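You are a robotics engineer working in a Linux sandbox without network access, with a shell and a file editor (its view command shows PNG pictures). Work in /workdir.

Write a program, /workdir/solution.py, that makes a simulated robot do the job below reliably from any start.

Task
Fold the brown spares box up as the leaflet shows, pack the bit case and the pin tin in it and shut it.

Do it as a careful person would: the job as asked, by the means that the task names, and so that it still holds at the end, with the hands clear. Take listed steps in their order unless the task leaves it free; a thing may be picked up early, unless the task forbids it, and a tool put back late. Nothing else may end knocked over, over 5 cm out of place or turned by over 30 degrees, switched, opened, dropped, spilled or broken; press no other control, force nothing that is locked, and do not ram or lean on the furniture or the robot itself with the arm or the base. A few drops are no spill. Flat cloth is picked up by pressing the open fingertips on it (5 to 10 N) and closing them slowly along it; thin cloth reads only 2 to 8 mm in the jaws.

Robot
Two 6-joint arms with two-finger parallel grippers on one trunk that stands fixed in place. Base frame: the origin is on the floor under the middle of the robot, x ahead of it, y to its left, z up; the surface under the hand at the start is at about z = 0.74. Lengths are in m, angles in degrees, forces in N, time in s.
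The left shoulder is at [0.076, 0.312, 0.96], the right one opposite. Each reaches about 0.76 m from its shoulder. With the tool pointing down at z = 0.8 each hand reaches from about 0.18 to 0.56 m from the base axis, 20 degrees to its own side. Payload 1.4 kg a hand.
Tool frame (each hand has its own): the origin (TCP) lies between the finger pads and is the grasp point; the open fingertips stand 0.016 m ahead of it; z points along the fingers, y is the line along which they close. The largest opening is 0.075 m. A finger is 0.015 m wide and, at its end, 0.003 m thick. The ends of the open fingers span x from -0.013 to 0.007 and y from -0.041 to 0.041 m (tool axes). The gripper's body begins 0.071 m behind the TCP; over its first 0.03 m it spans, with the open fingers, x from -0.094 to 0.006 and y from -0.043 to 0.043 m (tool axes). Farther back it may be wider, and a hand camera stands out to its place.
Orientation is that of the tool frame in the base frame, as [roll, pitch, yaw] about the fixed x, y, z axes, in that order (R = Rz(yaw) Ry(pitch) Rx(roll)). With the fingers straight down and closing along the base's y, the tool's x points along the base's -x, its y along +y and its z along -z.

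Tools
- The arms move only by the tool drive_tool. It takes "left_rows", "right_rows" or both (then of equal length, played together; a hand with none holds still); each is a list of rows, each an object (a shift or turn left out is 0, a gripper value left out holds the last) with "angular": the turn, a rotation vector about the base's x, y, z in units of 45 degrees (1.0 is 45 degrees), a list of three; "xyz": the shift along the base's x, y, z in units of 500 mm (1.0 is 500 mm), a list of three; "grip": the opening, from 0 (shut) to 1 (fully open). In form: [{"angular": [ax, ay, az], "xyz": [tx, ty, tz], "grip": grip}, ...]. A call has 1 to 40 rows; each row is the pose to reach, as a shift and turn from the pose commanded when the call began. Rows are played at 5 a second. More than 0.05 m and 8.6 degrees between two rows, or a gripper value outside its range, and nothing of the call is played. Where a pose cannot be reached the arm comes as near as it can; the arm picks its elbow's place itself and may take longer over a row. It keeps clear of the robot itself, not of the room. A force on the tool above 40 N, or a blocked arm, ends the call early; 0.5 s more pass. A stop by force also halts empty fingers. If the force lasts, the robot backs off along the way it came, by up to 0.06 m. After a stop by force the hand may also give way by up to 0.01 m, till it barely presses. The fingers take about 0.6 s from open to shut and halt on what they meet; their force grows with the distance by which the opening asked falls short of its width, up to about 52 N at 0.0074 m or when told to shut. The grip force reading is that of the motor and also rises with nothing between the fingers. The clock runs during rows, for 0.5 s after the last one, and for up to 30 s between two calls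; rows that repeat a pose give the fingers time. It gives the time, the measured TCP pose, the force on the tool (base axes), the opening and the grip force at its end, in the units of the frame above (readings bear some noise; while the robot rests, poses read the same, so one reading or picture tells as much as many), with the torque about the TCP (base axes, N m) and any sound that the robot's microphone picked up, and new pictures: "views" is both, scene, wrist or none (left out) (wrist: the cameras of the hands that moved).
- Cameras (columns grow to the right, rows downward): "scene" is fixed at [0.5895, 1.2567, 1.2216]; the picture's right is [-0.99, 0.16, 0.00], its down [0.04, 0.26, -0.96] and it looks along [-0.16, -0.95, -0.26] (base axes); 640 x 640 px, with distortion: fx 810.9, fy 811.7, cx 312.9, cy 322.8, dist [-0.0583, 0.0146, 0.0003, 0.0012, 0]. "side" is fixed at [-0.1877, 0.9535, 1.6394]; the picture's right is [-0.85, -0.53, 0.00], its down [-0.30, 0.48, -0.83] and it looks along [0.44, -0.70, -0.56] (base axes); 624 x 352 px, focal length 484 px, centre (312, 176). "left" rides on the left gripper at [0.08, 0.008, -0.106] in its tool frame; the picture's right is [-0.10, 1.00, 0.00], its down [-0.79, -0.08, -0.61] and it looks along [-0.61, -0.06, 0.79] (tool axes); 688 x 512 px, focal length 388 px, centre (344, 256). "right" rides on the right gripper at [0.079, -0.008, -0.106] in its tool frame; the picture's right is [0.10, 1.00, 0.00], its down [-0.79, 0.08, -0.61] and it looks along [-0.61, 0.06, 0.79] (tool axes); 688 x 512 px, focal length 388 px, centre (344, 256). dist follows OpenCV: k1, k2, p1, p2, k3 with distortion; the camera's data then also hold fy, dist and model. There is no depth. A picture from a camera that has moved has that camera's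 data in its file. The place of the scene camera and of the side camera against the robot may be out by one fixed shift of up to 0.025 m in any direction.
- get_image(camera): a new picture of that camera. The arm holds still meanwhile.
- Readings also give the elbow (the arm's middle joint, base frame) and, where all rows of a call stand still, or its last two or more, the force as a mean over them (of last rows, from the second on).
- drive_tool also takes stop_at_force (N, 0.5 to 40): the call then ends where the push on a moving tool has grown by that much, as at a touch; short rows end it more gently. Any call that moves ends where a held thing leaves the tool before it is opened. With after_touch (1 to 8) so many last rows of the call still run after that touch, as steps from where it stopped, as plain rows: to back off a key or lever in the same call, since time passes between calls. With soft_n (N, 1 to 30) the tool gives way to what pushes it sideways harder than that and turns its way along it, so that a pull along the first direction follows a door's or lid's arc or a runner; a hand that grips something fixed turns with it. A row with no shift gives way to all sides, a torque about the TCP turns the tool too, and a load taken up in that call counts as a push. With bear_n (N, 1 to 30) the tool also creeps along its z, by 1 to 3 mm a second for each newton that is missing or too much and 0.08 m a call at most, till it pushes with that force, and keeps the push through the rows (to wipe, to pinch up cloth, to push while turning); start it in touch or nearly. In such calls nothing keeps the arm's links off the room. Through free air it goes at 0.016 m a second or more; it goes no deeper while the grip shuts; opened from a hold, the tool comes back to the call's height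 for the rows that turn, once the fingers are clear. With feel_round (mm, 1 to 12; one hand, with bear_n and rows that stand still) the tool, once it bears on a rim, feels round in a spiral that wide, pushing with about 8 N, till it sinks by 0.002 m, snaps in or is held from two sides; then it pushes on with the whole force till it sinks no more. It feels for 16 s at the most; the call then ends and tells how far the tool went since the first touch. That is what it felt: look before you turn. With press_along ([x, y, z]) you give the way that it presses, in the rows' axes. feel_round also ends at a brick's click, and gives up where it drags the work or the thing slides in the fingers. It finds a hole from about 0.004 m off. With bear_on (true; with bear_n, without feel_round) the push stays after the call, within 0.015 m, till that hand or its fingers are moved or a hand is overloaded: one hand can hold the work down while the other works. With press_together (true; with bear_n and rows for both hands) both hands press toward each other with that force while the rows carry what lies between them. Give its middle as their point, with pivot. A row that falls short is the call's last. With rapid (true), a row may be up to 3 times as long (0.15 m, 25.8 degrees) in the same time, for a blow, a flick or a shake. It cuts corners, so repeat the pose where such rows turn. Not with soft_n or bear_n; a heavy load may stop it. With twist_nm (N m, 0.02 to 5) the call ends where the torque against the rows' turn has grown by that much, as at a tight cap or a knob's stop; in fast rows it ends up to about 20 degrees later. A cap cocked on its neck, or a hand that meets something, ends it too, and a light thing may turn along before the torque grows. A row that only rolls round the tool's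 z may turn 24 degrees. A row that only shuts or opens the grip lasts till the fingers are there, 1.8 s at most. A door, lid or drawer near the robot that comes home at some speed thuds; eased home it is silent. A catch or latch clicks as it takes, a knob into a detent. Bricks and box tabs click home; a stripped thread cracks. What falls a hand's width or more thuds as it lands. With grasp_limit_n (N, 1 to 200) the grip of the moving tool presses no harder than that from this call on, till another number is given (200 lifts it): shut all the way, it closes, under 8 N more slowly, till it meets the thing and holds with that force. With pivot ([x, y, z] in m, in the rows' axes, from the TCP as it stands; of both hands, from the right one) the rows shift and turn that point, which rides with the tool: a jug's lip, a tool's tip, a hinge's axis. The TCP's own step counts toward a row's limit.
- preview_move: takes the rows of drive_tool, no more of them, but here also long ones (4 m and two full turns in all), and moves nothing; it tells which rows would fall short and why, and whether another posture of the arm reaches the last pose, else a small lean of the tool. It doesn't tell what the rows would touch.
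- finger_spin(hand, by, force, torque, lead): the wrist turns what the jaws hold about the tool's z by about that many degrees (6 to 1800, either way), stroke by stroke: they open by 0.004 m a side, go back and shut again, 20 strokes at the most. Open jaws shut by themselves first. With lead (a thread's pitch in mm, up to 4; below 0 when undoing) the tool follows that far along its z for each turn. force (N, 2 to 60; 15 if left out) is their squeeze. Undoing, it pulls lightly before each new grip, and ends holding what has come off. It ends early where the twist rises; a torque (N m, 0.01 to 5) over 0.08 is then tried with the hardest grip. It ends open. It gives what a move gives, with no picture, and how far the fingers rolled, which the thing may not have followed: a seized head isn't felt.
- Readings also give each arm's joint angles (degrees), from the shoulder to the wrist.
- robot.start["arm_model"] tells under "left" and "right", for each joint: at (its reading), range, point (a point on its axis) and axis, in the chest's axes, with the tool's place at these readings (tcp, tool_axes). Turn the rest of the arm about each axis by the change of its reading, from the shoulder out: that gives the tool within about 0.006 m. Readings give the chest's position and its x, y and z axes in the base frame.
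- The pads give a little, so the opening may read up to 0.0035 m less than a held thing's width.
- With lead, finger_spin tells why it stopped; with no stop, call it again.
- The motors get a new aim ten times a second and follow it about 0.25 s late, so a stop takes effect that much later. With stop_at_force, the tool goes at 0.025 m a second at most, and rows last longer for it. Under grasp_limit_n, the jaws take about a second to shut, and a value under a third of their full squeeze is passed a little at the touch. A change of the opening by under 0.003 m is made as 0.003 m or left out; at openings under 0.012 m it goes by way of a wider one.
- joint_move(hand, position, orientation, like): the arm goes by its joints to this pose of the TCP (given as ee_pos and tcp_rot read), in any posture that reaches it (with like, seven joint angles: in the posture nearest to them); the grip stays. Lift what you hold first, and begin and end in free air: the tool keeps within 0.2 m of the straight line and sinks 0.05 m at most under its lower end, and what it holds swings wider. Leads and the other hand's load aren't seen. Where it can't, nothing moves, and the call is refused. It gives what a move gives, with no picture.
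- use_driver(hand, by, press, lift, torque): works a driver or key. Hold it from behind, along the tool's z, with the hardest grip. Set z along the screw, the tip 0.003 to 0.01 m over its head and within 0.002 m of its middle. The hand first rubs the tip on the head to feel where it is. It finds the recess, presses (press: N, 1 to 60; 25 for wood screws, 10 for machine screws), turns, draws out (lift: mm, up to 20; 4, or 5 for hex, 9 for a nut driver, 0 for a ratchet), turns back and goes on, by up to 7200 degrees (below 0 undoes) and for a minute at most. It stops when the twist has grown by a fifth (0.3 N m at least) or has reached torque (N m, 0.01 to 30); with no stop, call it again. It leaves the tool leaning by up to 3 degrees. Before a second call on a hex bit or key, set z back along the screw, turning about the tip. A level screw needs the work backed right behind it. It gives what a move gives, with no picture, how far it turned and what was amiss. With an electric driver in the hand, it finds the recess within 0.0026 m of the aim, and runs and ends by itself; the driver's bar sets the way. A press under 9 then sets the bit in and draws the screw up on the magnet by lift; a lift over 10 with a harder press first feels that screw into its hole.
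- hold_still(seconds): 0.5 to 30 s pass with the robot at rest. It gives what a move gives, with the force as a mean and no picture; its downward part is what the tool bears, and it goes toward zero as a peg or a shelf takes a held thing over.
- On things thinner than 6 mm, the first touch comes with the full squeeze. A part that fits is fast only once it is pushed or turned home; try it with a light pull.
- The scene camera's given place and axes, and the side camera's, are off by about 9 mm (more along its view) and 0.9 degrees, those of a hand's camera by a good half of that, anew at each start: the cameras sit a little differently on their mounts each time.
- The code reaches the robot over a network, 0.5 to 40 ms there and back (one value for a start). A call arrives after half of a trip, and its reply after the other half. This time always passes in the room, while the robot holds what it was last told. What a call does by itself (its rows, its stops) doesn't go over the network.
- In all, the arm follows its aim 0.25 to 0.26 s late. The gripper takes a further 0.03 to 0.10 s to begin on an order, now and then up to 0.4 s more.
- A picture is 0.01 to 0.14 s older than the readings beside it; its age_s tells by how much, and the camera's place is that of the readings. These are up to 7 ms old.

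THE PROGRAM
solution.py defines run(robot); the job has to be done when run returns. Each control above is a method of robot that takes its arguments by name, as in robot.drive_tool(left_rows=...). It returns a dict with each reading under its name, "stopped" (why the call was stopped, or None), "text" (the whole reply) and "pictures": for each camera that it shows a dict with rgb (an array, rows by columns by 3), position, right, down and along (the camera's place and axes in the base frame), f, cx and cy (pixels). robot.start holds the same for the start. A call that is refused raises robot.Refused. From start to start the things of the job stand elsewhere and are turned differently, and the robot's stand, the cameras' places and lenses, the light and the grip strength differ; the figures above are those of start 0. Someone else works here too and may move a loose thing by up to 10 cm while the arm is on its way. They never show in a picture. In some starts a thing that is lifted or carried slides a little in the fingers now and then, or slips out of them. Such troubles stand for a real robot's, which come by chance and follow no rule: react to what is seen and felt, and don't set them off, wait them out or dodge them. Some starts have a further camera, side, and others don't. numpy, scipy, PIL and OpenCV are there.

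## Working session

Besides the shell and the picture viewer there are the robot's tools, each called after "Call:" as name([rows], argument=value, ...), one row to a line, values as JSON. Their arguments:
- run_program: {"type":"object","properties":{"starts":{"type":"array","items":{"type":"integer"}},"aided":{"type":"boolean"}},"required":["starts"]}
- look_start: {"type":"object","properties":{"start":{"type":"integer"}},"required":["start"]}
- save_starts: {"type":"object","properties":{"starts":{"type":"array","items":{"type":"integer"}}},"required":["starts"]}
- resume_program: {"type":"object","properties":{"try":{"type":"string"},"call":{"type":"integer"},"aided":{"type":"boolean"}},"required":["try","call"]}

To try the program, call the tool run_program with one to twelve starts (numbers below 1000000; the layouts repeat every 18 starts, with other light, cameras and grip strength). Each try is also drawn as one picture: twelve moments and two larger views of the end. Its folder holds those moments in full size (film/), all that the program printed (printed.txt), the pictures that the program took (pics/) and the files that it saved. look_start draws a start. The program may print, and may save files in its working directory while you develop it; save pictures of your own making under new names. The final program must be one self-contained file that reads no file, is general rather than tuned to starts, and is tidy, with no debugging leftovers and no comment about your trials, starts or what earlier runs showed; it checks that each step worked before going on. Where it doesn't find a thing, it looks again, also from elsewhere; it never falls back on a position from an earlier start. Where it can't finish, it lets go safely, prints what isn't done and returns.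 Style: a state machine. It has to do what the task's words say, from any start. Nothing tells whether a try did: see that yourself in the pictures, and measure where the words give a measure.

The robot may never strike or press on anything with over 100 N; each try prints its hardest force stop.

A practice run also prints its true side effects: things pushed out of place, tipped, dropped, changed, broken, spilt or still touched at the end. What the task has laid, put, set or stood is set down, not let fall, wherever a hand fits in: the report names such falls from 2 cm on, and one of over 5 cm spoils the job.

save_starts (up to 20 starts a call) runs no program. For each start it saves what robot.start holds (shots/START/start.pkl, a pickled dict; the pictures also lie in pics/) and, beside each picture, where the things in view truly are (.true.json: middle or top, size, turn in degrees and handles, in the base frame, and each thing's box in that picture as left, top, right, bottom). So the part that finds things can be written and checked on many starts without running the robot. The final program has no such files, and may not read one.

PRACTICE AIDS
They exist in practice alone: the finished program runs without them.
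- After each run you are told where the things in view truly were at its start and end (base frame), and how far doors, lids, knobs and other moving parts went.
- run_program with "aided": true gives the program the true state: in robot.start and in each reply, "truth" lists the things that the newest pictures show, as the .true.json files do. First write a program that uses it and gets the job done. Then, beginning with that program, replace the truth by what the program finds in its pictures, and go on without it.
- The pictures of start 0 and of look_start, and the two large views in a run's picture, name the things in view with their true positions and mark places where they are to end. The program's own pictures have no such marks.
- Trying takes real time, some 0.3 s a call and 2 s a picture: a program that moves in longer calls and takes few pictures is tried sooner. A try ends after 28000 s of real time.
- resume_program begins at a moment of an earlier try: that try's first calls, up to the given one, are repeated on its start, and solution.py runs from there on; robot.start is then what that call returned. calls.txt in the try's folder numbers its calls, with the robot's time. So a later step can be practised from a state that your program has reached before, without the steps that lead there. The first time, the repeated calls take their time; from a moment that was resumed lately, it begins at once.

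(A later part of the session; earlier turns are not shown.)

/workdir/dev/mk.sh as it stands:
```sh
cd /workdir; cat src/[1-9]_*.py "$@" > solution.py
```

View /tmp/v.png

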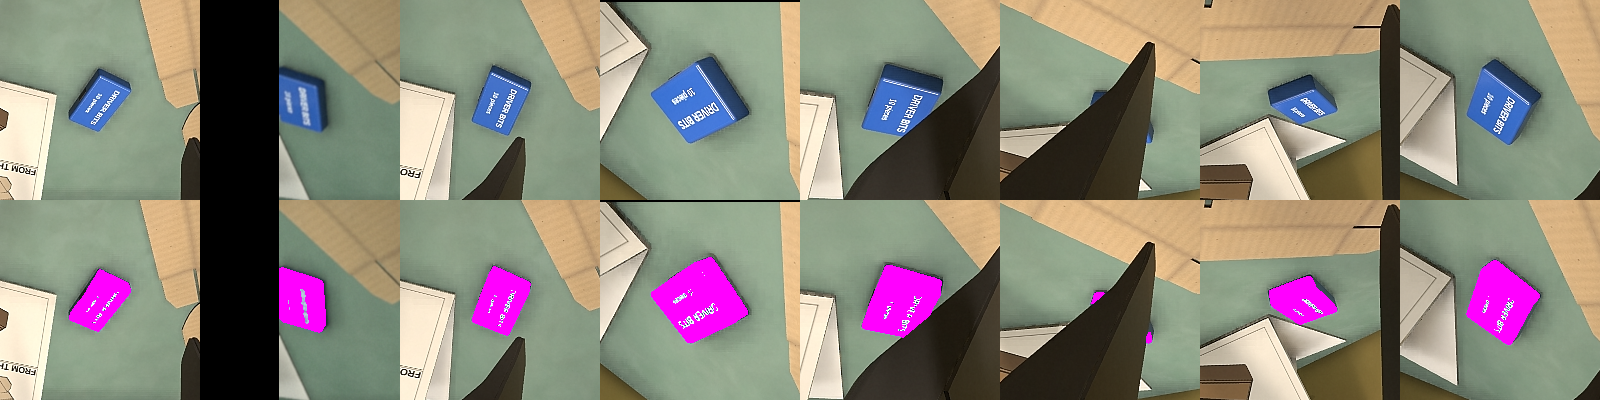

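```bash
cd /workdir; sh dev/mk.sh; cp solution.py /tmp/final_129.py; rm -rf /tmp/src_129; cp -r src /tmp/src_129; python3 -c "import ast;ast.parse(open('solution.py').read())"; python3 -m pyflakes solution.py 2>&1 | head; awk 'length>120' solution.py; grep -n -i 'truth\|pickle\|open(\|debug\|layout\|earlier' solution.py; wc -l solution.py
```

```text
python3.13: No module named pyflakes
1948 solution.py
```

Call:
run_program(starts=[216,217,218,219,220,221,222,223,224,225,226,227])

```text
start 216: the program ran to its end; ended at 839 s after 403 calls; force stops 0; side effects: none; picture: runs/129_start216/film.png
truly, at the start (base frame, m): brown spares box middle [0.333, 0.03, 0.741], turned -121.0 degrees; bit case middle [0.669, -0.234, 0.749], turned -85.0 degrees; brown spares box inside top [0.334, 0.029, 0.743], turned -121.0 degrees; pin tin middle [0.52, 0.149, 0.749], turned 22.0 degrees; box leaflet middle [0.584, -0.551, 0.873], turned -92.0 degrees; brown spares box left front ear middle [0.317, 0.171, 0.741], turned to -0.0 degrees (shut 90.0, open 0.0); brown spares box right lid wing middle [0.422, -0.142, 0.741], turned to 0.0 degrees (shut 90.0, open 0.0); brown spares box left side middle [0.391, 0.128, 0.741], turned to 0.0 degrees (shut 90.0, open 0.0)
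truly, at the end (base frame, m): brown spares box middle [0.346, 0.103, 0.741], turned -83.0 degrees; bit case middle [0.348, 0.068, 0.752], turned -173.0 degrees; brown spares box inside top [0.347, 0.103, 0.743], turned -83.0 degrees; pin tin middle [0.336, 0.141, 0.752], turned 7.0 degrees; brown spares box left side middle [0.335, 0.194, 0.763], turned to 89.5 degrees (shut 90.0, open 0.0); brown spares box left lid wing middle [0.34, 0.188, 0.767], turned to 95.5 degrees (shut 90.0, open 0.0); brown spares box left front ear middle [0.28, 0.16, 0.763], turned to 89.5 degrees (shut 90.0, open 0.0); brown spares box wall top middle [0.287, 0.096, 0.785], turned to 79.2 degrees (shut 90.0, open 0.0); brown spares box left back ear middle [0.396, 0.177, 0.763], turned to 89.8 degrees (shut 90.0, open 0.0); brown spares box lid middle [0.353, 0.104, 0.782], turned to 94.8 degrees (shut 90.0, open 0.0); brown spares box inner wall middle [0.291, 0.097, 0.765], turned to 99.7 degrees (shut 90.0, open 0.0); brown spares box front wall middle [0.284, 0.096, 0.763], turned to 89.4 degrees (shut 90.0, open 0.0); brown spares box lid flap middle [0.296, 0.097, 0.763], turned to 84.7 degrees (shut 90.0, open 0.0); brown spares box back wall middle [0.408, 0.11, 0.763], turned to 87.3 degrees (shut 90.0, open 0.0); brown spares box right lid wing middle [0.361, 0.018, 0.767], turned to 93.8 degrees (shut 90.0, open 0.0); brown spares box right back ear middle [0.411, 0.043, 0.763], turned to 89.8 degrees (shut 90.0, open 0.0)
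truly, parts that move: brown spares box left front ear turns from 90 (shut) to 0 (open) degrees: -0 at the start, -1.8 to 149.3 on the way, 89.5 at the end; brown spares box right lid wing turns from 90 (shut) to 0 (open) degrees: 0 at the start, -0.1 to 172 on the way, 93.8 at the end; brown spares box left side turns from 90 (shut) to 0 (open) degrees: 0 at the start, -0.1 to 135.2 on the way, 89.5 at the end; brown spares box right back ear turns from 90 (shut) to 0 (open) degrees: 0 at the start, -5.2 to 162.8 on the way, 89.8 at the end; brown spares box inner wall turns from 90 (shut) to 0 (open) degrees: 0 at the start, 0 to 111.3 on the way, 99.7 at the end; brown spares box wall top turns from 90 (shut) to 0 (open) degrees: -0 at the start, -0 to 87.5 on the way, 79.2 at the end; brown spares box front wall turns from 90 (shut) to 0 (open) degrees: -0 at the start, -0 to 91.2 on the way, 89.4 at the end; brown spares box right side turns from 90 (shut) to 0 (open) degrees: 0 at the start, 0 to 136.9 on the way, 89.5 at the end
find the blank
move the pin tin out of the way
put the box in place
put the box in place
feel the base
lift the left side
fold the left side up
lift the right side
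fold the right side up
fold the left ears in
fold the right ears in
fold the front up
roll the front over until its tabs click
put the box in place
fold the back up
crease the lid
fold the left wing in
fold the right wing in
fold the flap in
pack the bit case
pack the bit case
pack the pin tin
shut the lid
The box is folded, packed and shut.

start 217: the program ran to its end; ended at 816 s after 397 calls; force stops 0; side effects: none; picture: runs/129_start217/film.png
truly, at the start (base frame, m): brown spares box middle [0.407, -0.049, 0.741], turned -94.0 degrees; bit case middle [0.448, -0.266, 0.749], turned -175.0 degrees; brown spares box inside top [0.409, -0.049, 0.743], turned -94.0 degrees; pin tin middle [0.47, 0.129, 0.749], turned 23.0 degrees; brown spares box right front ear middle [0.315, -0.157, 0.741], turned to -0.0 degrees (shut 90.0, open 0.0); brown spares box right side middle [0.4, -0.162, 0.741], turned to 0.0 degrees (shut 90.0, open 0.0); brown spares box right back ear middle [0.482, -0.167, 0.741], turned to 0.0 degrees (shut 90.0, open 0.0); brown spares box front wall middle [0.324, -0.044, 0.741], turned to -0.0 degrees (shut 90.0, open 0.0); brown spares box wall top middle [0.299, -0.042, 0.741], turned to -0.0 degrees (shut 90.0, open 0.0); brown spares box inner wall middle [0.275, -0.041, 0.741], turned to 0.0 degrees (shut 90.0, open 0.0); brown spares box back wall middle [0.49, -0.055, 0.741], turned to -0.0 degrees (shut 90.0, open 0.0); brown spares box right lid wing middle [0.564, -0.162, 0.741], turned to 0.0 degrees (shut 90.0, open 0.0); brown spares box lid middle [0.568, -0.06, 0.741], turned to -0.0 degrees (shut 90.0, open 0.0); brown spares box left front ear middle [0.329, 0.069, 0.741], turned to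 -0.0 degrees (shut 90.0, open 0.0); brown spares box left side middle [0.414, 0.064, 0.741], turned to 0.0 degrees (shut 90.0, open 0.0); brown spares box left back ear middle [0.497, 0.058, 0.741], turned to 0.0 degrees (shut 90.0, open 0.0)
truly, at the end (base frame, m): brown spares box middle [0.328, 0.103, 0.741], turned -84.0 degrees; bit case middle [0.333, 0.069, 0.752], turned -174.0 degrees; brown spares box inside top [0.33, 0.103, 0.743], turned -84.0 degrees; pin tin middle [0.326, 0.143, 0.752], turned 5.0 degrees; brown spares box left side middle [0.319, 0.194, 0.763], turned to 90.8 degrees (shut 90.0, open 0.0); brown spares box left lid wing middle [0.324, 0.189, 0.766], turned to 94.8 degrees (shut 90.0, open 0.0); brown spares box left front ear middle [0.263, 0.16, 0.763], turned to 89.6 degrees (shut 90.0, open 0.0); brown spares box wall top middle [0.27, 0.097, 0.785], turned to 78.1 degrees (shut 90.0, open 0.0); brown spares box left back ear middle [0.379, 0.175, 0.763], turned to 89.4 degrees (shut 90.0, open 0.0); brown spares box lid middle [0.335, 0.104, 0.782], turned to 95.1 degrees (shut 90.0, open 0.0); brown spares box inner wall middle [0.274, 0.097, 0.765], turned to 100.7 degrees (shut 90.0, open 0.0); brown spares box front wall middle [0.267, 0.096, 0.763], turned to 89.5 degrees (shut 90.0, open 0.0); brown spares box lid flap middle [0.278, 0.098, 0.763], turned to 84.5 degrees (shut 90.0, open 0.0); brown spares box back wall middle [0.391, 0.109, 0.763], turned to 87.3 degrees (shut 90.0, open 0.0); brown spares box right front ear middle [0.277, 0.033, 0.763], turned to 89.6 degrees (shut 90.0, open 0.0); brown spares box right lid wing middle [0.342, 0.018, 0.766], turned to 93.7 degrees (shut 90.0, open 0.0)
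truly, parts that move: brown spares box right front ear turns from 90 (shut) to 0 (open) degrees: -0 at the start, -5 to 155.1 on the way, 89.6 at the end; brown spares box right side turns from 90 (shut) to 0 (open) degrees: 0 at the start, 0 to 136.8 on the way, 89.6 at the end; brown spares box right back ear turns from 90 (shut) to 0 (open) degrees: 0 at the start, -5 to 160.3 on the way, 89.7 at the end; brown spares box front wall turns from 90 (shut) to 0 (open) degrees: -0 at the start, -0 to 90.9 on the way, 89.5 at the end; brown spares box wall top turns from 90 (shut) to 0 (open) degrees: -0 at the start, -0 to 85.5 on the way, 78.1 at the end; brown spares box inner wall turns from 90 (shut) to 0 (open) degrees: 0 at the start, 0 to 109 on the way, 100.7 at the end; brown spares box back wall turns from 90 (shut) to 0 (open) degrees: -0 at the start, -0.7 to 90.6 on the way, 87.3 at the end; brown spares box right lid wing turns from 90 (shut) to 0 (open) degrees: 0 at the start, 0 to 172 on the way, 93.7 at the end
find the blank
move the pin tin out of the way
put the box in place
put the box in place
feel the base
lift the left side
fold the left side up
lift the right side
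fold the right side up
fold the left ears in
fold the right ears in
fold the front up
roll the front over until its tabs click
put the box in place
fold the back up
crease the lid
fold the left wing in
fold the right wing in
fold the flap in
pack the bit case
pack the pin tin
shut the lid
The box is folded, packed and shut.

start 218: the program ran to its end; ended at 792 s after 375 calls; force stops 0; side effects: none; picture: runs/129_start218/film.png
truly, at the start (base frame, m): brown spares box middle [0.296, -0.055, 0.741], turned -71.0 degrees; bit case middle [0.367, -0.245, 0.749], turned 76.0 degrees; brown spares box inside top [0.298, -0.054, 0.743], turned -71.0 degrees; pin tin middle [0.408, 0.18, 0.749], turned 64.0 degrees; brown spares box left side middle [0.259, 0.052, 0.741], turned to 0.0 degrees (shut 90.0, open 0.0); brown spares box right side middle [0.333, -0.162, 0.741], turned to 0.0 degrees (shut 90.0, open 0.0); brown spares box right back ear middle [0.411, -0.134, 0.741], turned to 0.0 degrees (shut 90.0, open 0.0); brown spares box left back ear middle [0.337, 0.079, 0.741], turned to 0.0 degrees (shut 90.0, open 0.0); brown spares box left front ear middle [0.179, 0.024, 0.741], turned to -0.0 degrees (shut 90.0, open 0.0); brown spares box right front ear middle [0.252, -0.189, 0.741], turned to -0.0 degrees (shut 90.0, open 0.0); brown spares box back wall middle [0.375, -0.028, 0.741], turned to -0.0 degrees (shut 90.0, open 0.0); brown spares box front wall middle [0.217, -0.082, 0.741], turned to -0.0 degrees (shut 90.0, open 0.0); brown spares box right lid wing middle [0.484, -0.098, 0.741], turned to 0.0 degrees (shut 90.0, open 0.0); brown spares box left lid wing middle [0.418, 0.096, 0.741], turned to 0.0 degrees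 (shut 90.0, open 0.0); brown spares box wall top middle [0.194, -0.09, 0.741], turned to -0.0 degrees (shut 90.0, open 0.0); brown spares box inner wall middle [0.171, -0.098, 0.741], turned to 0.0 degrees (shut 90.0, open 0.0)
truly, at the end (base frame, m): brown spares box middle [0.335, 0.1, 0.741], turned -85.0 degrees; bit case middle [0.341, 0.064, 0.752], turned 6.0 degrees; brown spares box inside top [0.337, 0.1, 0.743], turned -85.0 degrees; brown spares box left side middle [0.327, 0.191, 0.763], turned to 91.3 degrees (shut 90.0, open 0.0); brown spares box left lid wing middle [0.332, 0.186, 0.767], turned to 95.1 degrees (shut 90.0, open 0.0); brown spares box left front ear middle [0.271, 0.158, 0.762], turned to 89.6 degrees (shut 90.0, open 0.0); brown spares box wall top middle [0.277, 0.094, 0.785], turned to 78.4 degrees (shut 90.0, open 0.0); brown spares box left back ear middle [0.387, 0.172, 0.762], turned to 89.4 degrees (shut 90.0, open 0.0); brown spares box lid middle [0.342, 0.101, 0.783], turned to 94.7 degrees (shut 90.0, open 0.0); brown spares box inner wall middle [0.281, 0.095, 0.765], turned to 100.4 degrees (shut 90.0, open 0.0); brown spares box front wall middle [0.274, 0.094, 0.763], turned to 89.5 degrees (shut 90.0, open 0.0); brown spares box lid flap middle [0.285, 0.095, 0.763], turned to 84.9 degrees (shut 90.0, open 0.0); brown spares box back wall middle [0.398, 0.106, 0.763], turned to 87.2 degrees (shut 90.0, open 0.0); brown spares box right front ear middle [0.283, 0.03, 0.763], turned to 89.6 degrees (shut 90.0, open 0.0); brown spares box right lid wing middle [0.348, 0.014, 0.767], turned to 91.6 degrees (shut 90.0, open 0.0); box leaflet middle [0.535, -0.55, 0.873], turned -90.0 degrees
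truly, parts that move: brown spares box left side turns from 90 (shut) to 0 (open) degrees: 0 at the start, 0 to 136.4 on the way, 91.3 at the end; brown spares box right side turns from 90 (shut) to 0 (open) degrees: 0 at the start, 0 to 135.6 on the way, 89.6 at the end; brown spares box right back ear turns from 90 (shut) to 0 (open) degrees: 0 at the start, -2.6 to 162.5 on the way, 89.3 at the end; brown spares box left back ear turns from 90 (shut) to 0 (open) degrees: 0 at the start, -4.2 to 160.8 on the way, 89.4 at the end; brown spares box left front ear turns from 90 (shut) to 0 (open) degrees: -0 at the start, -4.2 to 149.1 on the way, 89.6 at the end; brown spares box right front ear turns from 90 (shut) to 0 (open) degrees: -0 at the start, -2.6 to 154.3 on the way, 89.6 at the end; brown spares box back wall turns from 90 (shut) to 0 (open) degrees: -0 at the start, -0.7 to 90.4 on the way, 87.2 at the end; brown spares box front wall turns from 90 (shut) to 0 (open) degrees: -0 at the start, -0 to 91.2 on the way, 89.5 at the end
find the blank
move the pin tin out of the way
put the box in place
feel the base
lift the left side
fold the left side up
lift the right side
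fold the right side up
fold the left ears in
fold the right ears in
fold the front up
roll the front over until its tabs click
put the box in place
fold the back up
crease the lid
fold the left wing in
fold the right wing in
fold the flap in
pack the bit case
pack the pin tin
shut the lid
The box is folded, packed and shut.

start 219: the program ran to its end; ended at 837 s after 393 calls; force stops 0; side effects: none; picture: runs/129_start219/film.png
truly, at the start (base frame, m): brown spares box middle [0.297, 0.082, 0.741], turned -94.0 degrees; bit case middle [0.298, -0.153, 0.749], turned -121.0 degrees; brown spares box inside top [0.299, 0.082, 0.743], turned -94.0 degrees; pin tin middle [0.485, 0.367, 0.749], turned 105.0 degrees; brown spares box right side middle [0.289, -0.031, 0.741], turned to 0.0 degrees (shut 90.0, open 0.0); brown spares box right front ear middle [0.204, -0.025, 0.741], turned to -0.0 degrees (shut 90.0, open 0.0); brown spares box right back ear middle [0.371, -0.037, 0.741], turned to 0.0 degrees (shut 90.0, open 0.0); brown spares box front wall middle [0.214, 0.088, 0.741], turned to -0.0 degrees (shut 90.0, open 0.0); brown spares box left side middle [0.305, 0.195, 0.741], turned to 0.0 degrees (shut 90.0, open 0.0); brown spares box wall top middle [0.189, 0.09, 0.741], turned to -0.0 degrees (shut 90.0, open 0.0); brown spares box back wall middle [0.38, 0.076, 0.741], turned to -0.0 degrees (shut 90.0, open 0.0); brown spares box left back ear middle [0.388, 0.189, 0.741], turned to 0.0 degrees (shut 90.0, open 0.0); brown spares box inner wall middle [0.165, 0.092, 0.741], turned to 0.0 degrees (shut 90.0, open 0.0); brown spares box right lid wing middle [0.453, -0.032, 0.741], turned to 0.0 degrees (shut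 90.0, open 0.0); brown spares box left front ear middle [0.22, 0.201, 0.741], turned to -0.0 degrees (shut 90.0, open 0.0); brown spares box left lid wing middle [0.468, 0.173, 0.741], turned to 0.0 degrees (shut 90.0, open 0.0)
truly, at the end (base frame, m): brown spares box middle [0.329, 0.102, 0.741], turned -83.0 degrees; bit case middle [0.332, 0.07, 0.752], turned -173.0 degrees; brown spares box inside top [0.33, 0.103, 0.743], turned -83.0 degrees; brown spares box left side middle [0.317, 0.193, 0.763], turned to 91.3 degrees (shut 90.0, open 0.0); brown spares box left lid wing middle [0.323, 0.188, 0.766], turned to 94.9 degrees (shut 90.0, open 0.0); brown spares box left front ear middle [0.263, 0.159, 0.762], turned to 89.6 degrees (shut 90.0, open 0.0); brown spares box wall top middle [0.271, 0.095, 0.785], turned to 76.9 degrees (shut 90.0, open 0.0); brown spares box left back ear middle [0.378, 0.176, 0.762], turned to 89.4 degrees (shut 90.0, open 0.0); brown spares box lid middle [0.336, 0.103, 0.782], turned to 95.4 degrees (shut 90.0, open 0.0); brown spares box inner wall middle [0.274, 0.096, 0.765], turned to 101.9 degrees (shut 90.0, open 0.0); brown spares box front wall middle [0.267, 0.095, 0.763], turned to 89.5 degrees (shut 90.0, open 0.0); brown spares box lid flap middle [0.279, 0.096, 0.762], turned to 84.2 degrees (shut 90.0, open 0.0); box leaflet middle [0.53, -0.413, 0.873], turned -95.0 degrees; brown spares box back wall middle [0.391, 0.11, 0.763], turned to 87.3 degrees (shut 90.0, open 0.0); brown spares box right front ear middle [0.279, 0.031, 0.763], turned to 89.6 degrees (shut 90.0, open 0.0); brown spares box right lid wing middle [0.344, 0.018, 0.766], turned to 94.3 degrees (shut 90.0, open 0.0)
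truly, parts that move: brown spares box right side turns from 90 (shut) to 0 (open) degrees: 0 at the start, 0 to 136.9 on the way, 89.7 at the end; brown spares box right front ear turns from 90 (shut) to 0 (open) degrees: -0 at the start, -5.2 to 152.7 on the way, 89.6 at the end; brown spares box right back ear turns from 90 (shut) to 0 (open) degrees: 0 at the start, -5.2 to 161.9 on the way, 89.3 at the end; brown spares box front wall turns from 90 (shut) to 0 (open) degrees: -0 at the start, -0 to 90.9 on the way, 89.5 at the end; brown spares box left side turns from 90 (shut) to 0 (open) degrees: 0 at the start, -0.1 to 136.1 on the way, 91.3 at the end; brown spares box wall top turns from 90 (shut) to 0 (open) degrees: -0 at the start, -0 to 83.5 on the way, 76.9 at the end; brown spares box back wall turns from 90 (shut) to 0 (open) degrees: -0 at the start, -0.7 to 90.6 on the way, 87.3 at the end; brown spares box left back ear turns from 90 (shut) to 0 (open) degrees: 0 at the start, -3.4 to 160.9 on the way, 89.4 at the end
find the blank
put the box in place
move the pin tin out of the way
feel the base
lift the left side
lift the left side
fold the left side up
lift the right side
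fold the right side up
fold the left ears in
fold the right ears in
fold the front up
roll the front over until its tabs click
put the box in place
fold the back up
crease the lid
fold the left wing in
fold the right wing in
fold the flap in
pack the bit case
pack the pin tin
shut the lid
The box is folded, packed and shut.

start 220: the program ran to its end; ended at 858 s after 413 calls; force stops 0; side effects: none; picture: runs/129_start220/film.png
truly, at the start (base frame, m): brown spares box middle [0.465, -0.073, 0.741], turned -85.0 degrees; bit case middle [0.621, -0.22, 0.749], turned -168.0 degrees; brown spares box inside top [0.466, -0.073, 0.743], turned -85.0 degrees; pin tin middle [0.529, 0.251, 0.749], turned -38.0 degrees; box leaflet middle [0.626, -0.512, 0.873], turned -91.0 degrees; brown spares box right front ear middle [0.39, -0.194, 0.741], turned to -0.0 degrees (shut 90.0, open 0.0); brown spares box right side middle [0.475, -0.186, 0.741], turned to 0.0 degrees (shut 90.0, open 0.0)
truly, at the end (base frame, m): brown spares box middle [0.333, 0.107, 0.741], turned -83.0 degrees; bit case middle [0.34, 0.071, 0.752], turned -172.0 degrees; brown spares box inside top [0.335, 0.107, 0.743], turned -83.0 degrees; pin tin middle [0.327, 0.145, 0.752], turned 7.0 degrees; brown spares box left side middle [0.322, 0.198, 0.763], turned to 89.5 degrees (shut 90.0, open 0.0); brown spares box left lid wing middle [0.327, 0.192, 0.767], turned to 94.7 degrees (shut 90.0, open 0.0); brown spares box left front ear middle [0.267, 0.164, 0.763], turned to 89.6 degrees (shut 90.0, open 0.0); brown spares box wall top middle [0.275, 0.099, 0.785], turned to 76.6 degrees (shut 90.0, open 0.0); brown spares box left back ear middle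 [0.383, 0.181, 0.763], turned to 89.7 degrees (shut 90.0, open 0.0); brown spares box lid middle [0.34, 0.108, 0.783], turned to 94.3 degrees (shut 90.0, open 0.0); brown spares box inner wall middle [0.279, 0.1, 0.765], turned to 102.2 degrees (shut 90.0, open 0.0); brown spares box lid flap middle [0.283, 0.1, 0.764], turned to 85.3 degrees (shut 90.0, open 0.0); brown spares box front wall middle [0.272, 0.099, 0.763], turned to 89.5 degrees (shut 90.0, open 0.0); brown spares box back wall middle [0.395, 0.114, 0.763], turned to 87.2 degrees (shut 90.0, open 0.0); brown spares box right front ear middle [0.283, 0.035, 0.763], turned to 89.6 degrees (shut 90.0, open 0.0); brown spares box right lid wing middle [0.349, 0.022, 0.767], turned to 94.1 degrees (shut 90.0, open 0.0)
truly, parts that move: brown spares box right front ear turns from 90 (shut) to 0 (open) degrees: -0 at the start, -4.9 to 160.2 on the way, 89.6 at the end; brown spares box right side turns from 90 (shut) to 0 (open) degrees: 0 at the start, -0.1 to 136.8 on the way, 89.5 at the end; brown spares box inner wall turns from 90 (shut) to 0 (open) degrees: 0 at the start, 0 to 110.7 on the way, 102.2 at the end; brown spares box wall top turns from 90 (shut) to 0 (open) degrees: -0 at the start, -0 to 80.5 on the way, 76.6 at the end; brown spares box front wall turns from 90 (shut) to 0 (open) degrees: -0 at the start, -0 to 91.3 on the way, 89.5 at the end; brown spares box left front ear turns from 90 (shut) to 0 (open) degrees: -0 at the start, -2.2 to 150.1 on the way, 89.6 at the end; brown spares box right back ear turns from 90 (shut) to 0 (open) degrees: 0 at the start, -4.9 to 164.3 on the way, 89.7 at the end; brown spares box left side turns from 90 (shut) to 0 (open) degrees: 0 at the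 start, -0.1 to 135.4 on the way, 89.5 at the end
find the blank
move the bit case out of the way
move the pin tin out of the way
put the box in place
put the box in place
feel the base
lift the left side
fold the left side up
lift the right side
fold the right side up
fold the left ears in
fold the right ears in
fold the front up
roll the front over until its tabs click
put the box in place
fold the back up
crease the lid
fold the left wing in
fold the right wing in
fold the flap in
pack the bit case
pack the pin tin
  trouble: the pin tin is not in the jaws
pack the pin tin
shut the lid
The box is folded, packed and shut.

start 221: the program ran to its end; ended at 794 s after 374 calls; force stops 0; side effects: none; picture: runs/129_start221/film.png
truly, at the start (base frame, m): brown spares box middle [0.348, -0.004, 0.741], turned -66.0 degrees; bit case middle [0.534, -0.186, 0.749], turned 158.0 degrees; brown spares box inside top [0.35, -0.003, 0.743], turned -66.0 degrees; pin tin middle [0.512, 0.21, 0.749], turned -118.0 degrees; box leaflet middle [0.539, -0.505, 0.873], turned -90.0 degrees; brown spares box left back ear middle [0.377, 0.133, 0.741], turned to 0.0 degrees (shut 90.0, open 0.0); brown spares box right front ear middle [0.317, -0.142, 0.741], turned to -0.0 degrees (shut 90.0, open 0.0); brown spares box left lid wing middle [0.455, 0.157, 0.741], turned to 0.0 degrees (shut 90.0, open 0.0); brown spares box left side middle [0.302, 0.099, 0.741], turned to 0.0 degrees (shut 90.0, open 0.0)
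truly, at the end (base frame, m): brown spares box middle [0.333, 0.101, 0.741], turned -83.0 degrees; bit case middle [0.339, 0.067, 0.752], turned -171.0 degrees; pin tin middle [0.328, 0.139, 0.752], turned -173.0 degrees; brown spares box left lid wing middle [0.327, 0.187, 0.768], turned to 94.0 degrees (shut 90.0, open 0.0); brown spares box left side middle [0.322, 0.193, 0.763], turned to 89.2 degrees (shut 90.0, open 0.0); brown spares box left front ear middle [0.267, 0.159, 0.763], turned to 89.5 degrees (shut 90.0, open 0.0); brown spares box wall top middle [0.275, 0.094, 0.785], turned to 78.0 degrees (shut 90.0, open 0.0); brown spares box left back ear middle [0.383, 0.175, 0.763], turned to 89.3 degrees (shut 90.0, open 0.0); brown spares box lid middle [0.34, 0.102, 0.784], turned to 93.4 degrees (shut 90.0, open 0.0); brown spares box lid flap middle [0.283, 0.095, 0.766], turned to 86.1 degrees (shut 90.0, open 0.0); brown spares box inner wall middle [0.279, 0.095, 0.765], turned to 100.8 degrees (shut 90.0, open 0.0); brown spares box front wall middle [0.271, 0.094, 0.763], turned to 89.5 degrees (shut 90.0, open 0.0); brown spares box back wall middle [0.395, 0.109, 0.763], turned to 87.2 degrees (shut 90.0, open 0.0); brown spares box right front ear middle [0.283, 0.03, 0.763], turned to 89.5 degrees (shut 90.0, open 0.0); box leaflet middle [0.539, -0.505, 0.873], turned -90.0 degrees; brown spares box right lid wing middle [0.348, 0.017, 0.768], turned to 94.2 degrees (shut 90.0, open 0.0)
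truly, parts that move: brown spares box left back ear turns from 90 (shut) to 0 (open) degrees: 0 at the start, -1.5 to 162.1 on the way, 89.3 at the end; brown spares box right front ear turns from 90 (shut) to 0 (open) degrees: -0 at the start, -4.2 to 152.8 on the way, 89.5 at the end; brown spares box left lid wing turns from 90 (shut) to 0 (open) degrees: 0 at the start, -0.5 to 172 on the way, 94 at the end; brown spares box left side turns from 90 (shut) to 0 (open) degrees: 0 at the start, -0.1 to 135 on the way, 89.2 at the end; brown spares box right side turns from 90 (shut) to 0 (open) degrees: 0 at the start, 0 to 136.4 on the way, 89.2 at the end; brown spares box left front ear turns from 90 (shut) to 0 (open) degrees: -0 at the start, -1.5 to 150.9 on the way, 89.5 at the end; brown spares box inner wall turns from 90 (shut) to 0 (open) degrees: 0 at the start, 0 to 110.2 on the way, 100.8 at the end; brown spares box wall top turns from 90 (shut) to 0 (open) degrees: -0 at the start, -0 to 89.5 on the way, 78 at the end
find the blank
move the pin tin out of the way
put the box in place
feel the base
lift the left side
fold the left side up
lift the right side
fold the right side up
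fold the left ears in
fold the right ears in
fold the front up
roll the front over until its tabs click
put the box in place
fold the back up
crease the lid
fold the left wing in
fold the right wing in
fold the flap in
pack the bit case
pack the pin tin
shut the lid
The box is folded, packed and shut.

start 222: the program ran to its end; ended at 837 s after 395 calls; force stops 0; side effects: none; picture: runs/129_start222/film.png
truly, at the start (base frame, m): brown spares box middle [0.332, -0.014, 0.741], turned -87.0 degrees; bit case middle [0.641, -0.097, 0.749], turned -43.0 degrees; brown spares box inside top [0.334, -0.014, 0.743], turned -87.0 degrees; pin tin middle [0.457, 0.258, 0.749], turned -36.0 degrees; brown spares box right side middle [0.337, -0.127, 0.741], turned to 0.0 degrees (shut 90.0, open 0.0); brown spares box right front ear middle [0.252, -0.131, 0.741], turned to -0.0 degrees (shut 90.0, open 0.0); brown spares box right back ear middle [0.42, -0.123, 0.741], turned to 0.0 degrees (shut 90.0, open 0.0); brown spares box front wall middle [0.249, -0.018, 0.741], turned to -0.0 degrees (shut 90.0, open 0.0); brown spares box wall top middle [0.224, -0.019, 0.741], turned to -0.0 degrees (shut 90.0, open 0.0); brown spares box inner wall middle [0.2, -0.02, 0.741], turned to 0.0 degrees (shut 90.0, open 0.0); brown spares box back wall middle [0.415, -0.01, 0.741], turned to -0.0 degrees (shut 90.0, open 0.0); brown spares box right lid wing middle [0.5, -0.109, 0.741], turned to 0.0 degrees (shut 90.0, open 0.0); brown spares box lid middle [0.493, -0.007, 0.741], turned to -0.0 degrees (shut 90.0, open 0.0); brown spares box left side middle [0.327, 0.099, 0.741], turned to 0.0 degrees (shut 90.0, open 0.0); brown spares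 box left front ear middle [0.242, 0.095, 0.741], turned to -0.0 degrees (shut 90.0, open 0.0); brown spares box left back ear middle [0.409, 0.102, 0.741], turned to 0.0 degrees (shut 90.0, open 0.0)
truly, at the end (base frame, m): brown spares box middle [0.336, 0.103, 0.741], turned -84.0 degrees; bit case middle [0.337, 0.067, 0.752], turned -174.0 degrees; brown spares box inside top [0.338, 0.104, 0.743], turned -84.0 degrees; pin tin middle [0.334, 0.14, 0.752], turned 6.0 degrees; brown spares box left side middle [0.327, 0.195, 0.763], turned to 89.5 degrees (shut 90.0, open 0.0); brown spares box left lid wing middle [0.332, 0.189, 0.766], turned to 96.2 degrees (shut 90.0, open 0.0); brown spares box left front ear middle [0.271, 0.161, 0.763], turned to 89.6 degrees (shut 90.0, open 0.0); brown spares box wall top middle [0.278, 0.097, 0.785], turned to 77.1 degrees (shut 90.0, open 0.0); brown spares box lid middle [0.342, 0.104, 0.782], turned to 94.4 degrees (shut 90.0, open 0.0); brown spares box inner wall middle [0.282, 0.098, 0.765], turned to 101.7 degrees (shut 90.0, open 0.0); brown spares box front wall middle [0.275, 0.097, 0.763], turned to 89.5 degrees (shut 90.0, open 0.0); brown spares box lid flap middle [0.286, 0.098, 0.762], turned to 85.5 degrees (shut 90.0, open 0.0); brown spares box back wall middle [0.398, 0.11, 0.763], turned to 88.5 degrees (shut 90.0, open 0.0); box leaflet middle [0.559, -0.41, 0.873], turned -100.0 degrees; brown spares box right front ear middle [0.285, 0.033, 0.763], turned to 89.6 degrees (shut 90.0, open 0.0); brown spares box right lid wing middle [0.35, 0.018, 0.766], turned to 94.3 degrees (shut 90.0, open 0.0)
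truly, parts that move: brown spares box right side turns from 90 (shut) to 0 (open) degrees: 0 at the start, 0 to 137.3 on the way, 89.6 at the end; brown spares box right front ear turns from 90 (shut) to 0 (open) degrees: -0 at the start, -6 to 153.2 on the way, 89.6 at the end; brown spares box right back ear turns from 90 (shut) to 0 (open) degrees: 0 at the start, -5.9 to 162.4 on the way, 91.4 at the end; brown spares box front wall turns from 90 (shut) to 0 (open) degrees: -0 at the start, -0 to 91.4 on the way, 89.5 at the end; brown spares box wall top turns from 90 (shut) to 0 (open) degrees: -0 at the start, -0 to 84.6 on the way, 77.1 at the end; brown spares box inner wall turns from 90 (shut) to 0 (open) degrees: 0 at the start, 0 to 110.9 on the way, 101.7 at the end; brown spares box back wall turns from 90 (shut) to 0 (open) degrees: -0 at the start, -0.7 to 90.6 on the way, 88.5 at the end; brown spares box right lid wing turns from 90 (shut) to 0 (open) degrees: 0 at the start, 0 to 172 on the way, 94.3 at the end
find the blank
put the box in place
move the pin tin out of the way
feel the base
lift the left side
fold the left side up
lift the right side
fold the right side up
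fold the left ears in
fold the right ears in
fold the front up
roll the front over until its tabs click
put the box in place
fold the back up
crease the lid
fold the left wing in
fold the right wing in
fold the flap in
pack the bit case
pack the bit case
pack the pin tin
shut the lid
The box is folded, packed and shut.

start 223: the program ran to its end; ended at 892 s after 430 calls; force stops 0; side effects: none; picture: runs/129_start223/film.png
truly, at the start (base frame, m): brown spares box middle [0.336, 0.039, 0.741], turned -94.0 degrees; bit case middle [0.237, -0.151, 0.749], turned 40.0 degrees; brown spares box inside top [0.338, 0.039, 0.743], turned -94.0 degrees; pin tin middle [0.475, 0.345, 0.749], turned -90.0 degrees; brown spares box right front ear middle [0.243, -0.067, 0.741], turned to -0.0 degrees (shut 90.0, open 0.0); brown spares box right side middle [0.328, -0.074, 0.741], turned to 0.0 degrees (shut 90.0, open 0.0); brown spares box front wall middle [0.253, 0.046, 0.741], turned to -0.0 degrees (shut 90.0, open 0.0); brown spares box wall top middle [0.229, 0.048, 0.741], turned to -0.0 degrees (shut 90.0, open 0.0); brown spares box inner wall middle [0.204, 0.05, 0.741], turned to 0.0 degrees (shut 90.0, open 0.0); brown spares box right back ear middle [0.41, -0.08, 0.741], turned to 0.0 degrees (shut 90.0, open 0.0); brown spares box back wall middle [0.419, 0.033, 0.741], turned to -0.0 degrees (shut 90.0, open 0.0); brown spares box left front ear middle [0.26, 0.159, 0.741], turned to -0.0 degrees (shut 90.0, open 0.0); brown spares box left side middle [0.345, 0.152, 0.741], turned to 0.0 degrees (shut 90.0, open 0.0); brown spares box right lid wing middle [0.492, -0.076, 0.741], turned to 0.0 degrees (shut 90.0,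 open 0.0); brown spares box lid middle [0.497, 0.027, 0.741], turned to -0.0 degrees (shut 90.0, open 0.0); brown spares box left back ear middle [0.428, 0.145, 0.741], turned to 0.0 degrees (shut 90.0, open 0.0)
truly, at the end (base frame, m): brown spares box middle [0.337, 0.111, 0.741], turned -82.0 degrees; bit case middle [0.34, 0.078, 0.752], turned 8.0 degrees; brown spares box inside top [0.339, 0.111, 0.743], turned -82.0 degrees; pin tin middle [0.333, 0.151, 0.752], turned -171.0 degrees; brown spares box left side middle [0.324, 0.201, 0.763], turned to 89.8 degrees (shut 90.0, open 0.0); brown spares box left lid wing middle [0.33, 0.196, 0.766], turned to 94.2 degrees (shut 90.0, open 0.0); box leaflet middle [0.499, -0.349, 0.873], turned -88.0 degrees; brown spares box left front ear middle [0.27, 0.166, 0.763], turned to 89.6 degrees (shut 90.0, open 0.0); brown spares box wall top middle [0.279, 0.102, 0.785], turned to 76.4 degrees (shut 90.0, open 0.0); brown spares box left back ear middle [0.385, 0.186, 0.763], turned to 89.7 degrees (shut 90.0, open 0.0); brown spares box lid middle [0.344, 0.112, 0.781], turned to 95.7 degrees (shut 90.0, open 0.0); brown spares box inner wall middle [0.283, 0.103, 0.765], turned to 102.4 degrees (shut 90.0, open 0.0); brown spares box front wall middle [0.276, 0.102, 0.763], turned to 89.5 degrees (shut 90.0, open 0.0); brown spares box lid flap middle [0.288, 0.103, 0.761], turned to 83.9 degrees (shut 90.0, open 0.0); brown spares box back wall middle [0.399, 0.12, 0.763], turned to 87.3 degrees (shut 90.0, open 0.0); brown spares box right front ear middle [0.289, 0.038, 0.763], turned to 89.6 degrees (shut 90.0, open 0.0)
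truly, parts that move: brown spares box right front ear turns from 90 (shut) to 0 (open) degrees: -0 at the start, -6 to 159.9 on the way, 89.6 at the end; brown spares box right side turns from 90 (shut) to 0 (open) degrees: 0 at the start, 0 to 137.3 on the way, 89.8 at the end; brown spares box front wall turns from 90 (shut) to 0 (open) degrees: -0 at the start, -0 to 91.3 on the way, 89.5 at the end; brown spares box wall top turns from 90 (shut) to 0 (open) degrees: -0 at the start, -0 to 80.7 on the way, 76.4 at the end; brown spares box inner wall turns from 90 (shut) to 0 (open) degrees: 0 at the start, 0 to 111.2 on the way, 102.4 at the end; brown spares box right back ear turns from 90 (shut) to 0 (open) degrees: 0 at the start, -5.9 to 162.5 on the way, 89.9 at the end; brown spares box back wall turns from 90 (shut) to 0 (open) degrees: -0 at the start, -0.7 to 90.6 on the way, 87.3 at the end; brown spares box left front ear turns from 90 (shut) to 0 (open) degrees: -0 at the start, -2.5 to 150 on the way, 89.6 at the end
find the blank
put the box in place
move the pin tin out of the way
feel the base
lift the left side
fold the left side up
lift the right side
fold the right side up
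fold the left ears in
fold the right ears in
fold the front up
roll the front over until its tabs click
put the box in place
fold the back up
crease the lid
fold the left wing in
fold the right wing in
fold the flap in
pack the bit case
pack the bit case
pack the pin tin
  trouble: stopped in row 11 (left hand): the force on the tool changed by as much as was asked; the commanded pose now lies on the row's line, as far along as the tool got
put the box in place
pack the pin tin
shut the lid
The box is folded, packed and shut.

start 224: the program ran to its end; ended at 918 s after 448 calls; force stops 0; side effects: none; picture: runs/129_start224/film.png
truly, at the start (base frame, m): brown spares box middle [0.364, -0.104, 0.741], turned -73.0 degrees; bit case middle [0.421, -0.27, 0.749], turned -177.0 degrees; brown spares box inside top [0.366, -0.104, 0.743], turned -73.0 degrees; pin tin middle [0.326, 0.193, 0.749], turned 176.0 degrees; brown spares box right front ear middle [0.317, -0.237, 0.741], turned to -0.0 degrees (shut 90.0, open 0.0); brown spares box right side middle [0.398, -0.212, 0.741], turned to 0.0 degrees (shut 90.0, open 0.0); brown spares box front wall middle [0.285, -0.129, 0.741], turned to -0.0 degrees (shut 90.0, open 0.0); brown spares box wall top middle [0.261, -0.137, 0.741], turned to -0.0 degrees (shut 90.0, open 0.0); brown spares box inner wall middle [0.238, -0.144, 0.741], turned to 0.0 degrees (shut 90.0, open 0.0); brown spares box left front ear middle [0.249, -0.022, 0.741], turned to -0.0 degrees (shut 90.0, open 0.0); brown spares box left side middle [0.33, 0.004, 0.741], turned to 0.0 degrees (shut 90.0, open 0.0); brown spares box right back ear middle [0.477, -0.187, 0.741], turned to 0.0 degrees (shut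 90.0, open 0.0); brown spares box back wall middle [0.444, -0.079, 0.741], turned to -0.0 degrees (shut 90.0, open 0.0); brown spares box left back ear middle [0.409, 0.028, 0.741], turned to 0.0 degrees (shut 90.0, open 0.0); brown spares box right lid wing middle [0.551, -0.153, 0.741], turned to 0.0 degrees (shut 90.0, open 0.0); brown spares box lid middle [0.518, -0.056, 0.741], turned to -0.0 degrees (shut 90.0, open 0.0)
truly, at the end (base frame, m): brown spares box middle [0.33, 0.102, 0.741], turned -84.0 degrees; bit case middle [0.334, 0.068, 0.752], turned -174.0 degrees; brown spares box inside top [0.332, 0.103, 0.743], turned -84.0 degrees; pin tin middle [0.327, 0.142, 0.752], turned -175.0 degrees; brown spares box left side middle [0.32, 0.193, 0.763], turned to 89.7 degrees (shut 90.0, open 0.0); brown spares box left lid wing middle [0.326, 0.188, 0.767], turned to 94.6 degrees (shut 90.0, open 0.0); brown spares box left front ear middle [0.265, 0.16, 0.763], turned to 89.6 degrees (shut 90.0, open 0.0); brown spares box wall top middle [0.272, 0.096, 0.785], turned to 77.7 degrees (shut 90.0, open 0.0); brown spares box left back ear middle [0.381, 0.175, 0.763], turned to 89.4 degrees (shut 90.0, open 0.0); brown spares box lid middle [0.337, 0.103, 0.783], turned to 94.4 degrees (shut 90.0, open 0.0); brown spares box inner wall middle [0.276, 0.097, 0.765], turned to 101.1 degrees (shut 90.0, open 0.0); brown spares box lid flap middle [0.28, 0.097, 0.764], turned to 85.1 degrees (shut 90.0, open 0.0); brown spares box front wall middle [0.268, 0.096, 0.763], turned to 89.5 degrees (shut 90.0, open 0.0); brown spares box back wall middle [0.392, 0.109, 0.763], turned to 87.2 degrees (shut 90.0, open 0.0); brown spares box right lid wing middle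 [0.344, 0.017, 0.767], turned to 93.7 degrees (shut 90.0, open 0.0); brown spares box right back ear middle [0.395, 0.042, 0.763], turned to 89.8 degrees (shut 90.0, open 0.0)
truly, parts that move: brown spares box right front ear turns from 90 (shut) to 0 (open) degrees: -0 at the start, -7.4 to 152 on the way, 89.5 at the end; brown spares box right side turns from 90 (shut) to 0 (open) degrees: 0 at the start, 0 to 138 on the way, 89.5 at the end; brown spares box front wall turns from 90 (shut) to 0 (open) degrees: -0 at the start, -0 to 91 on the way, 89.5 at the end; brown spares box wall top turns from 90 (shut) to 0 (open) degrees: -0 at the start, -0 to 86.5 on the way, 77.7 at the end; brown spares box inner wall turns from 90 (shut) to 0 (open) degrees: 0 at the start, 0 to 110.2 on the way, 101.1 at the end; brown spares box left front ear turns from 90 (shut) to 0 (open) degrees: -0 at the start, -2 to 151.8 on the way, 89.6 at the end; brown spares box left side turns from 90 (shut) to 0 (open) degrees: 0 at the start, -0.1 to 135.3 on the way, 89.7 at the end; brown spares box right back ear turns from 90 (shut) to 0 (open) degrees: 0 at the start, -7.4 to 160 on the way, 89.8 at the end
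find the blank
move the bit case out of the way
move the pin tin out of the way
  trouble: stopped in row 6 (left hand): the held thing left the tool; the commanded pose is now the measured one
put the box in place
put the box in place
move the pin tin out of the way
  trouble: stopped in row 30 (left hand): the arm was blocked (forearm on something outside); the commanded pose is now the measured one
move the pin tin out of the way
  trouble: the pin tin is not where it was
find the pin tin
feel the base
lift the left side
fold the left side up
lift the right side
fold the right side up
fold the left ears in
fold the right ears in
fold the front up
roll the front over until its tabs click
put the box in place
fold the back up
crease the lid
fold the left wing in
fold the right wing in
fold the flap in
pack the bit case
pack the pin tin
shut the lid
The box is folded, packed and shut.

start 225: the program ran to its end; ended at 802 s after 384 calls; force stops 0; side effects: none; picture: runs/129_start225/film.png
truly, at the start (base frame, m): brown spares box middle [0.481, -0.033, 0.741], turned -76.0 degrees; bit case middle [0.406, -0.235, 0.749], turned -4.0 degrees; brown spares box inside top [0.482, -0.032, 0.743], turned -76.0 degrees; pin tin middle [0.521, 0.17, 0.749], turned 159.0 degrees; brown spares box inner wall middle [0.352, -0.065, 0.741], turned to 0.0 degrees (shut 90.0, open 0.0); brown spares box wall top middle [0.376, -0.059, 0.741], turned to -0.0 degrees (shut 90.0, open 0.0); brown spares box right front ear middle [0.425, -0.163, 0.741], turned to -0.0 degrees (shut 90.0, open 0.0); brown spares box front wall middle [0.4, -0.053, 0.741], turned to -0.0 degrees (shut 90.0, open 0.0); brown spares box right side middle [0.508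, -0.143, 0.741], turned to 0.0 degrees (shut 90.0, open 0.0); brown spares box left front ear middle [0.371, 0.056, 0.741], turned to -0.0 degrees (shut 90.0, open 0.0); brown spares box left side middle [0.453, 0.077, 0.741], turned to 0.0 degrees (shut 90.0, open 0.0); brown spares box right back ear middle [0.588, -0.122, 0.741], turned to 0.0 degrees (shut 90.0, open 0.0); brown spares box back wall middle [0.561, -0.013, 0.741], turned to -0.0 degrees (shut 90.0, open 0.0); brown spares box left back ear middle [0.534, 0.097, 0.741], turned to 0.0 degrees (shut 90.0, open 0.0)
truly, at the end (base frame, m): brown spares box middle [0.332, 0.103, 0.741], turned -84.0 degrees; bit case middle [0.337, 0.07, 0.752], turned 7.0 degrees; brown spares box inside top [0.334, 0.104, 0.743], turned -84.0 degrees; pin tin middle [0.329, 0.141, 0.752], turned -174.0 degrees; brown spares box left lid wing middle [0.327, 0.189, 0.768], turned to 94.4 degrees (shut 90.0, open 0.0); brown spares box left side middle [0.322, 0.195, 0.763], turned to 89.2 degrees (shut 90.0, open 0.0); brown spares box left front ear middle [0.267, 0.161, 0.763], turned to 89.5 degrees (shut 90.0, open 0.0); brown spares box wall top middle [0.274, 0.097, 0.785], turned to 76.8 degrees (shut 90.0, open 0.0); brown spares box left back ear middle [0.383, 0.177, 0.763], turned to 89.5 degrees (shut 90.0, open 0.0); brown spares box lid middle [0.339, 0.104, 0.784], turned to 93.7 degrees (shut 90.0, open 0.0); brown spares box lid flap middle [0.282, 0.098, 0.766], turned to 85.9 degrees (shut 90.0, open 0.0); brown spares box inner wall middle [0.278, 0.097, 0.765], turned to 102.0 degrees (shut 90.0, open 0.0); brown spares box front wall middle [0.271, 0.097, 0.763], turned to 89.5 degrees (shut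 90.0, open 0.0); brown spares box back wall middle [0.395, 0.11, 0.763], turned to 87.2 degrees (shut 90.0, open 0.0); brown spares box right front ear middle [0.281, 0.033, 0.763], turned to 89.5 degrees (shut 90.0, open 0.0); brown spares box right lid wing middle [0.346, 0.019, 0.768], turned to 94.4 degrees (shut 90.0, open 0.0)
truly, parts that move: brown spares box inner wall turns from 90 (shut) to 0 (open) degrees: 0 at the start, 0 to 110.7 on the way, 102 at the end; brown spares box wall top turns from 90 (shut) to 0 (open) degrees: -0 at the start, -0 to 81.7 on the way, 76.8 at the end; brown spares box right front ear turns from 90 (shut) to 0 (open) degrees: -0 at the start, -6.3 to 154.9 on the way, 89.5 at the end; brown spares box front wall turns from 90 (shut) to 0 (open) degrees: -0 at the start, -0 to 91.2 on the way, 89.5 at the end; brown spares box right side turns from 90 (shut) to 0 (open) degrees: 0 at the start, -0.1 to 137.4 on the way, 89.2 at the end; brown spares box left front ear turns from 90 (shut) to 0 (open) degrees: -0 at the start, -2.2 to 151.9 on the way, 89.5 at the end; brown spares box left side turns from 90 (shut) to 0 (open) degrees: 0 at the start, -0.1 to 135.5 on the way, 89.2 at the end; brown spares box right back ear turns from 90 (shut) to 0 (open) degrees: 0 at the start, -6.3 to 159.8 on the way, 89.6 at the end
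find the blank
move the pin tin out of the way
put the box in place
put the box in place
feel the base
lift the left side
fold the left side up
lift the right side
fold the right side up
fold the left ears in
fold the right ears in
fold the front up
roll the front over until its tabs click
put the box in place
fold the back up
crease the lid
fold the left wing in
fold the right wing in
fold the flap in
pack the bit case
pack the pin tin
shut the lid
The box is folded, packed and shut.

start 226: the program ran to its end; ended at 801 s after 379 calls; force stops 0; side effects: none; picture: runs/129_start226/film.png
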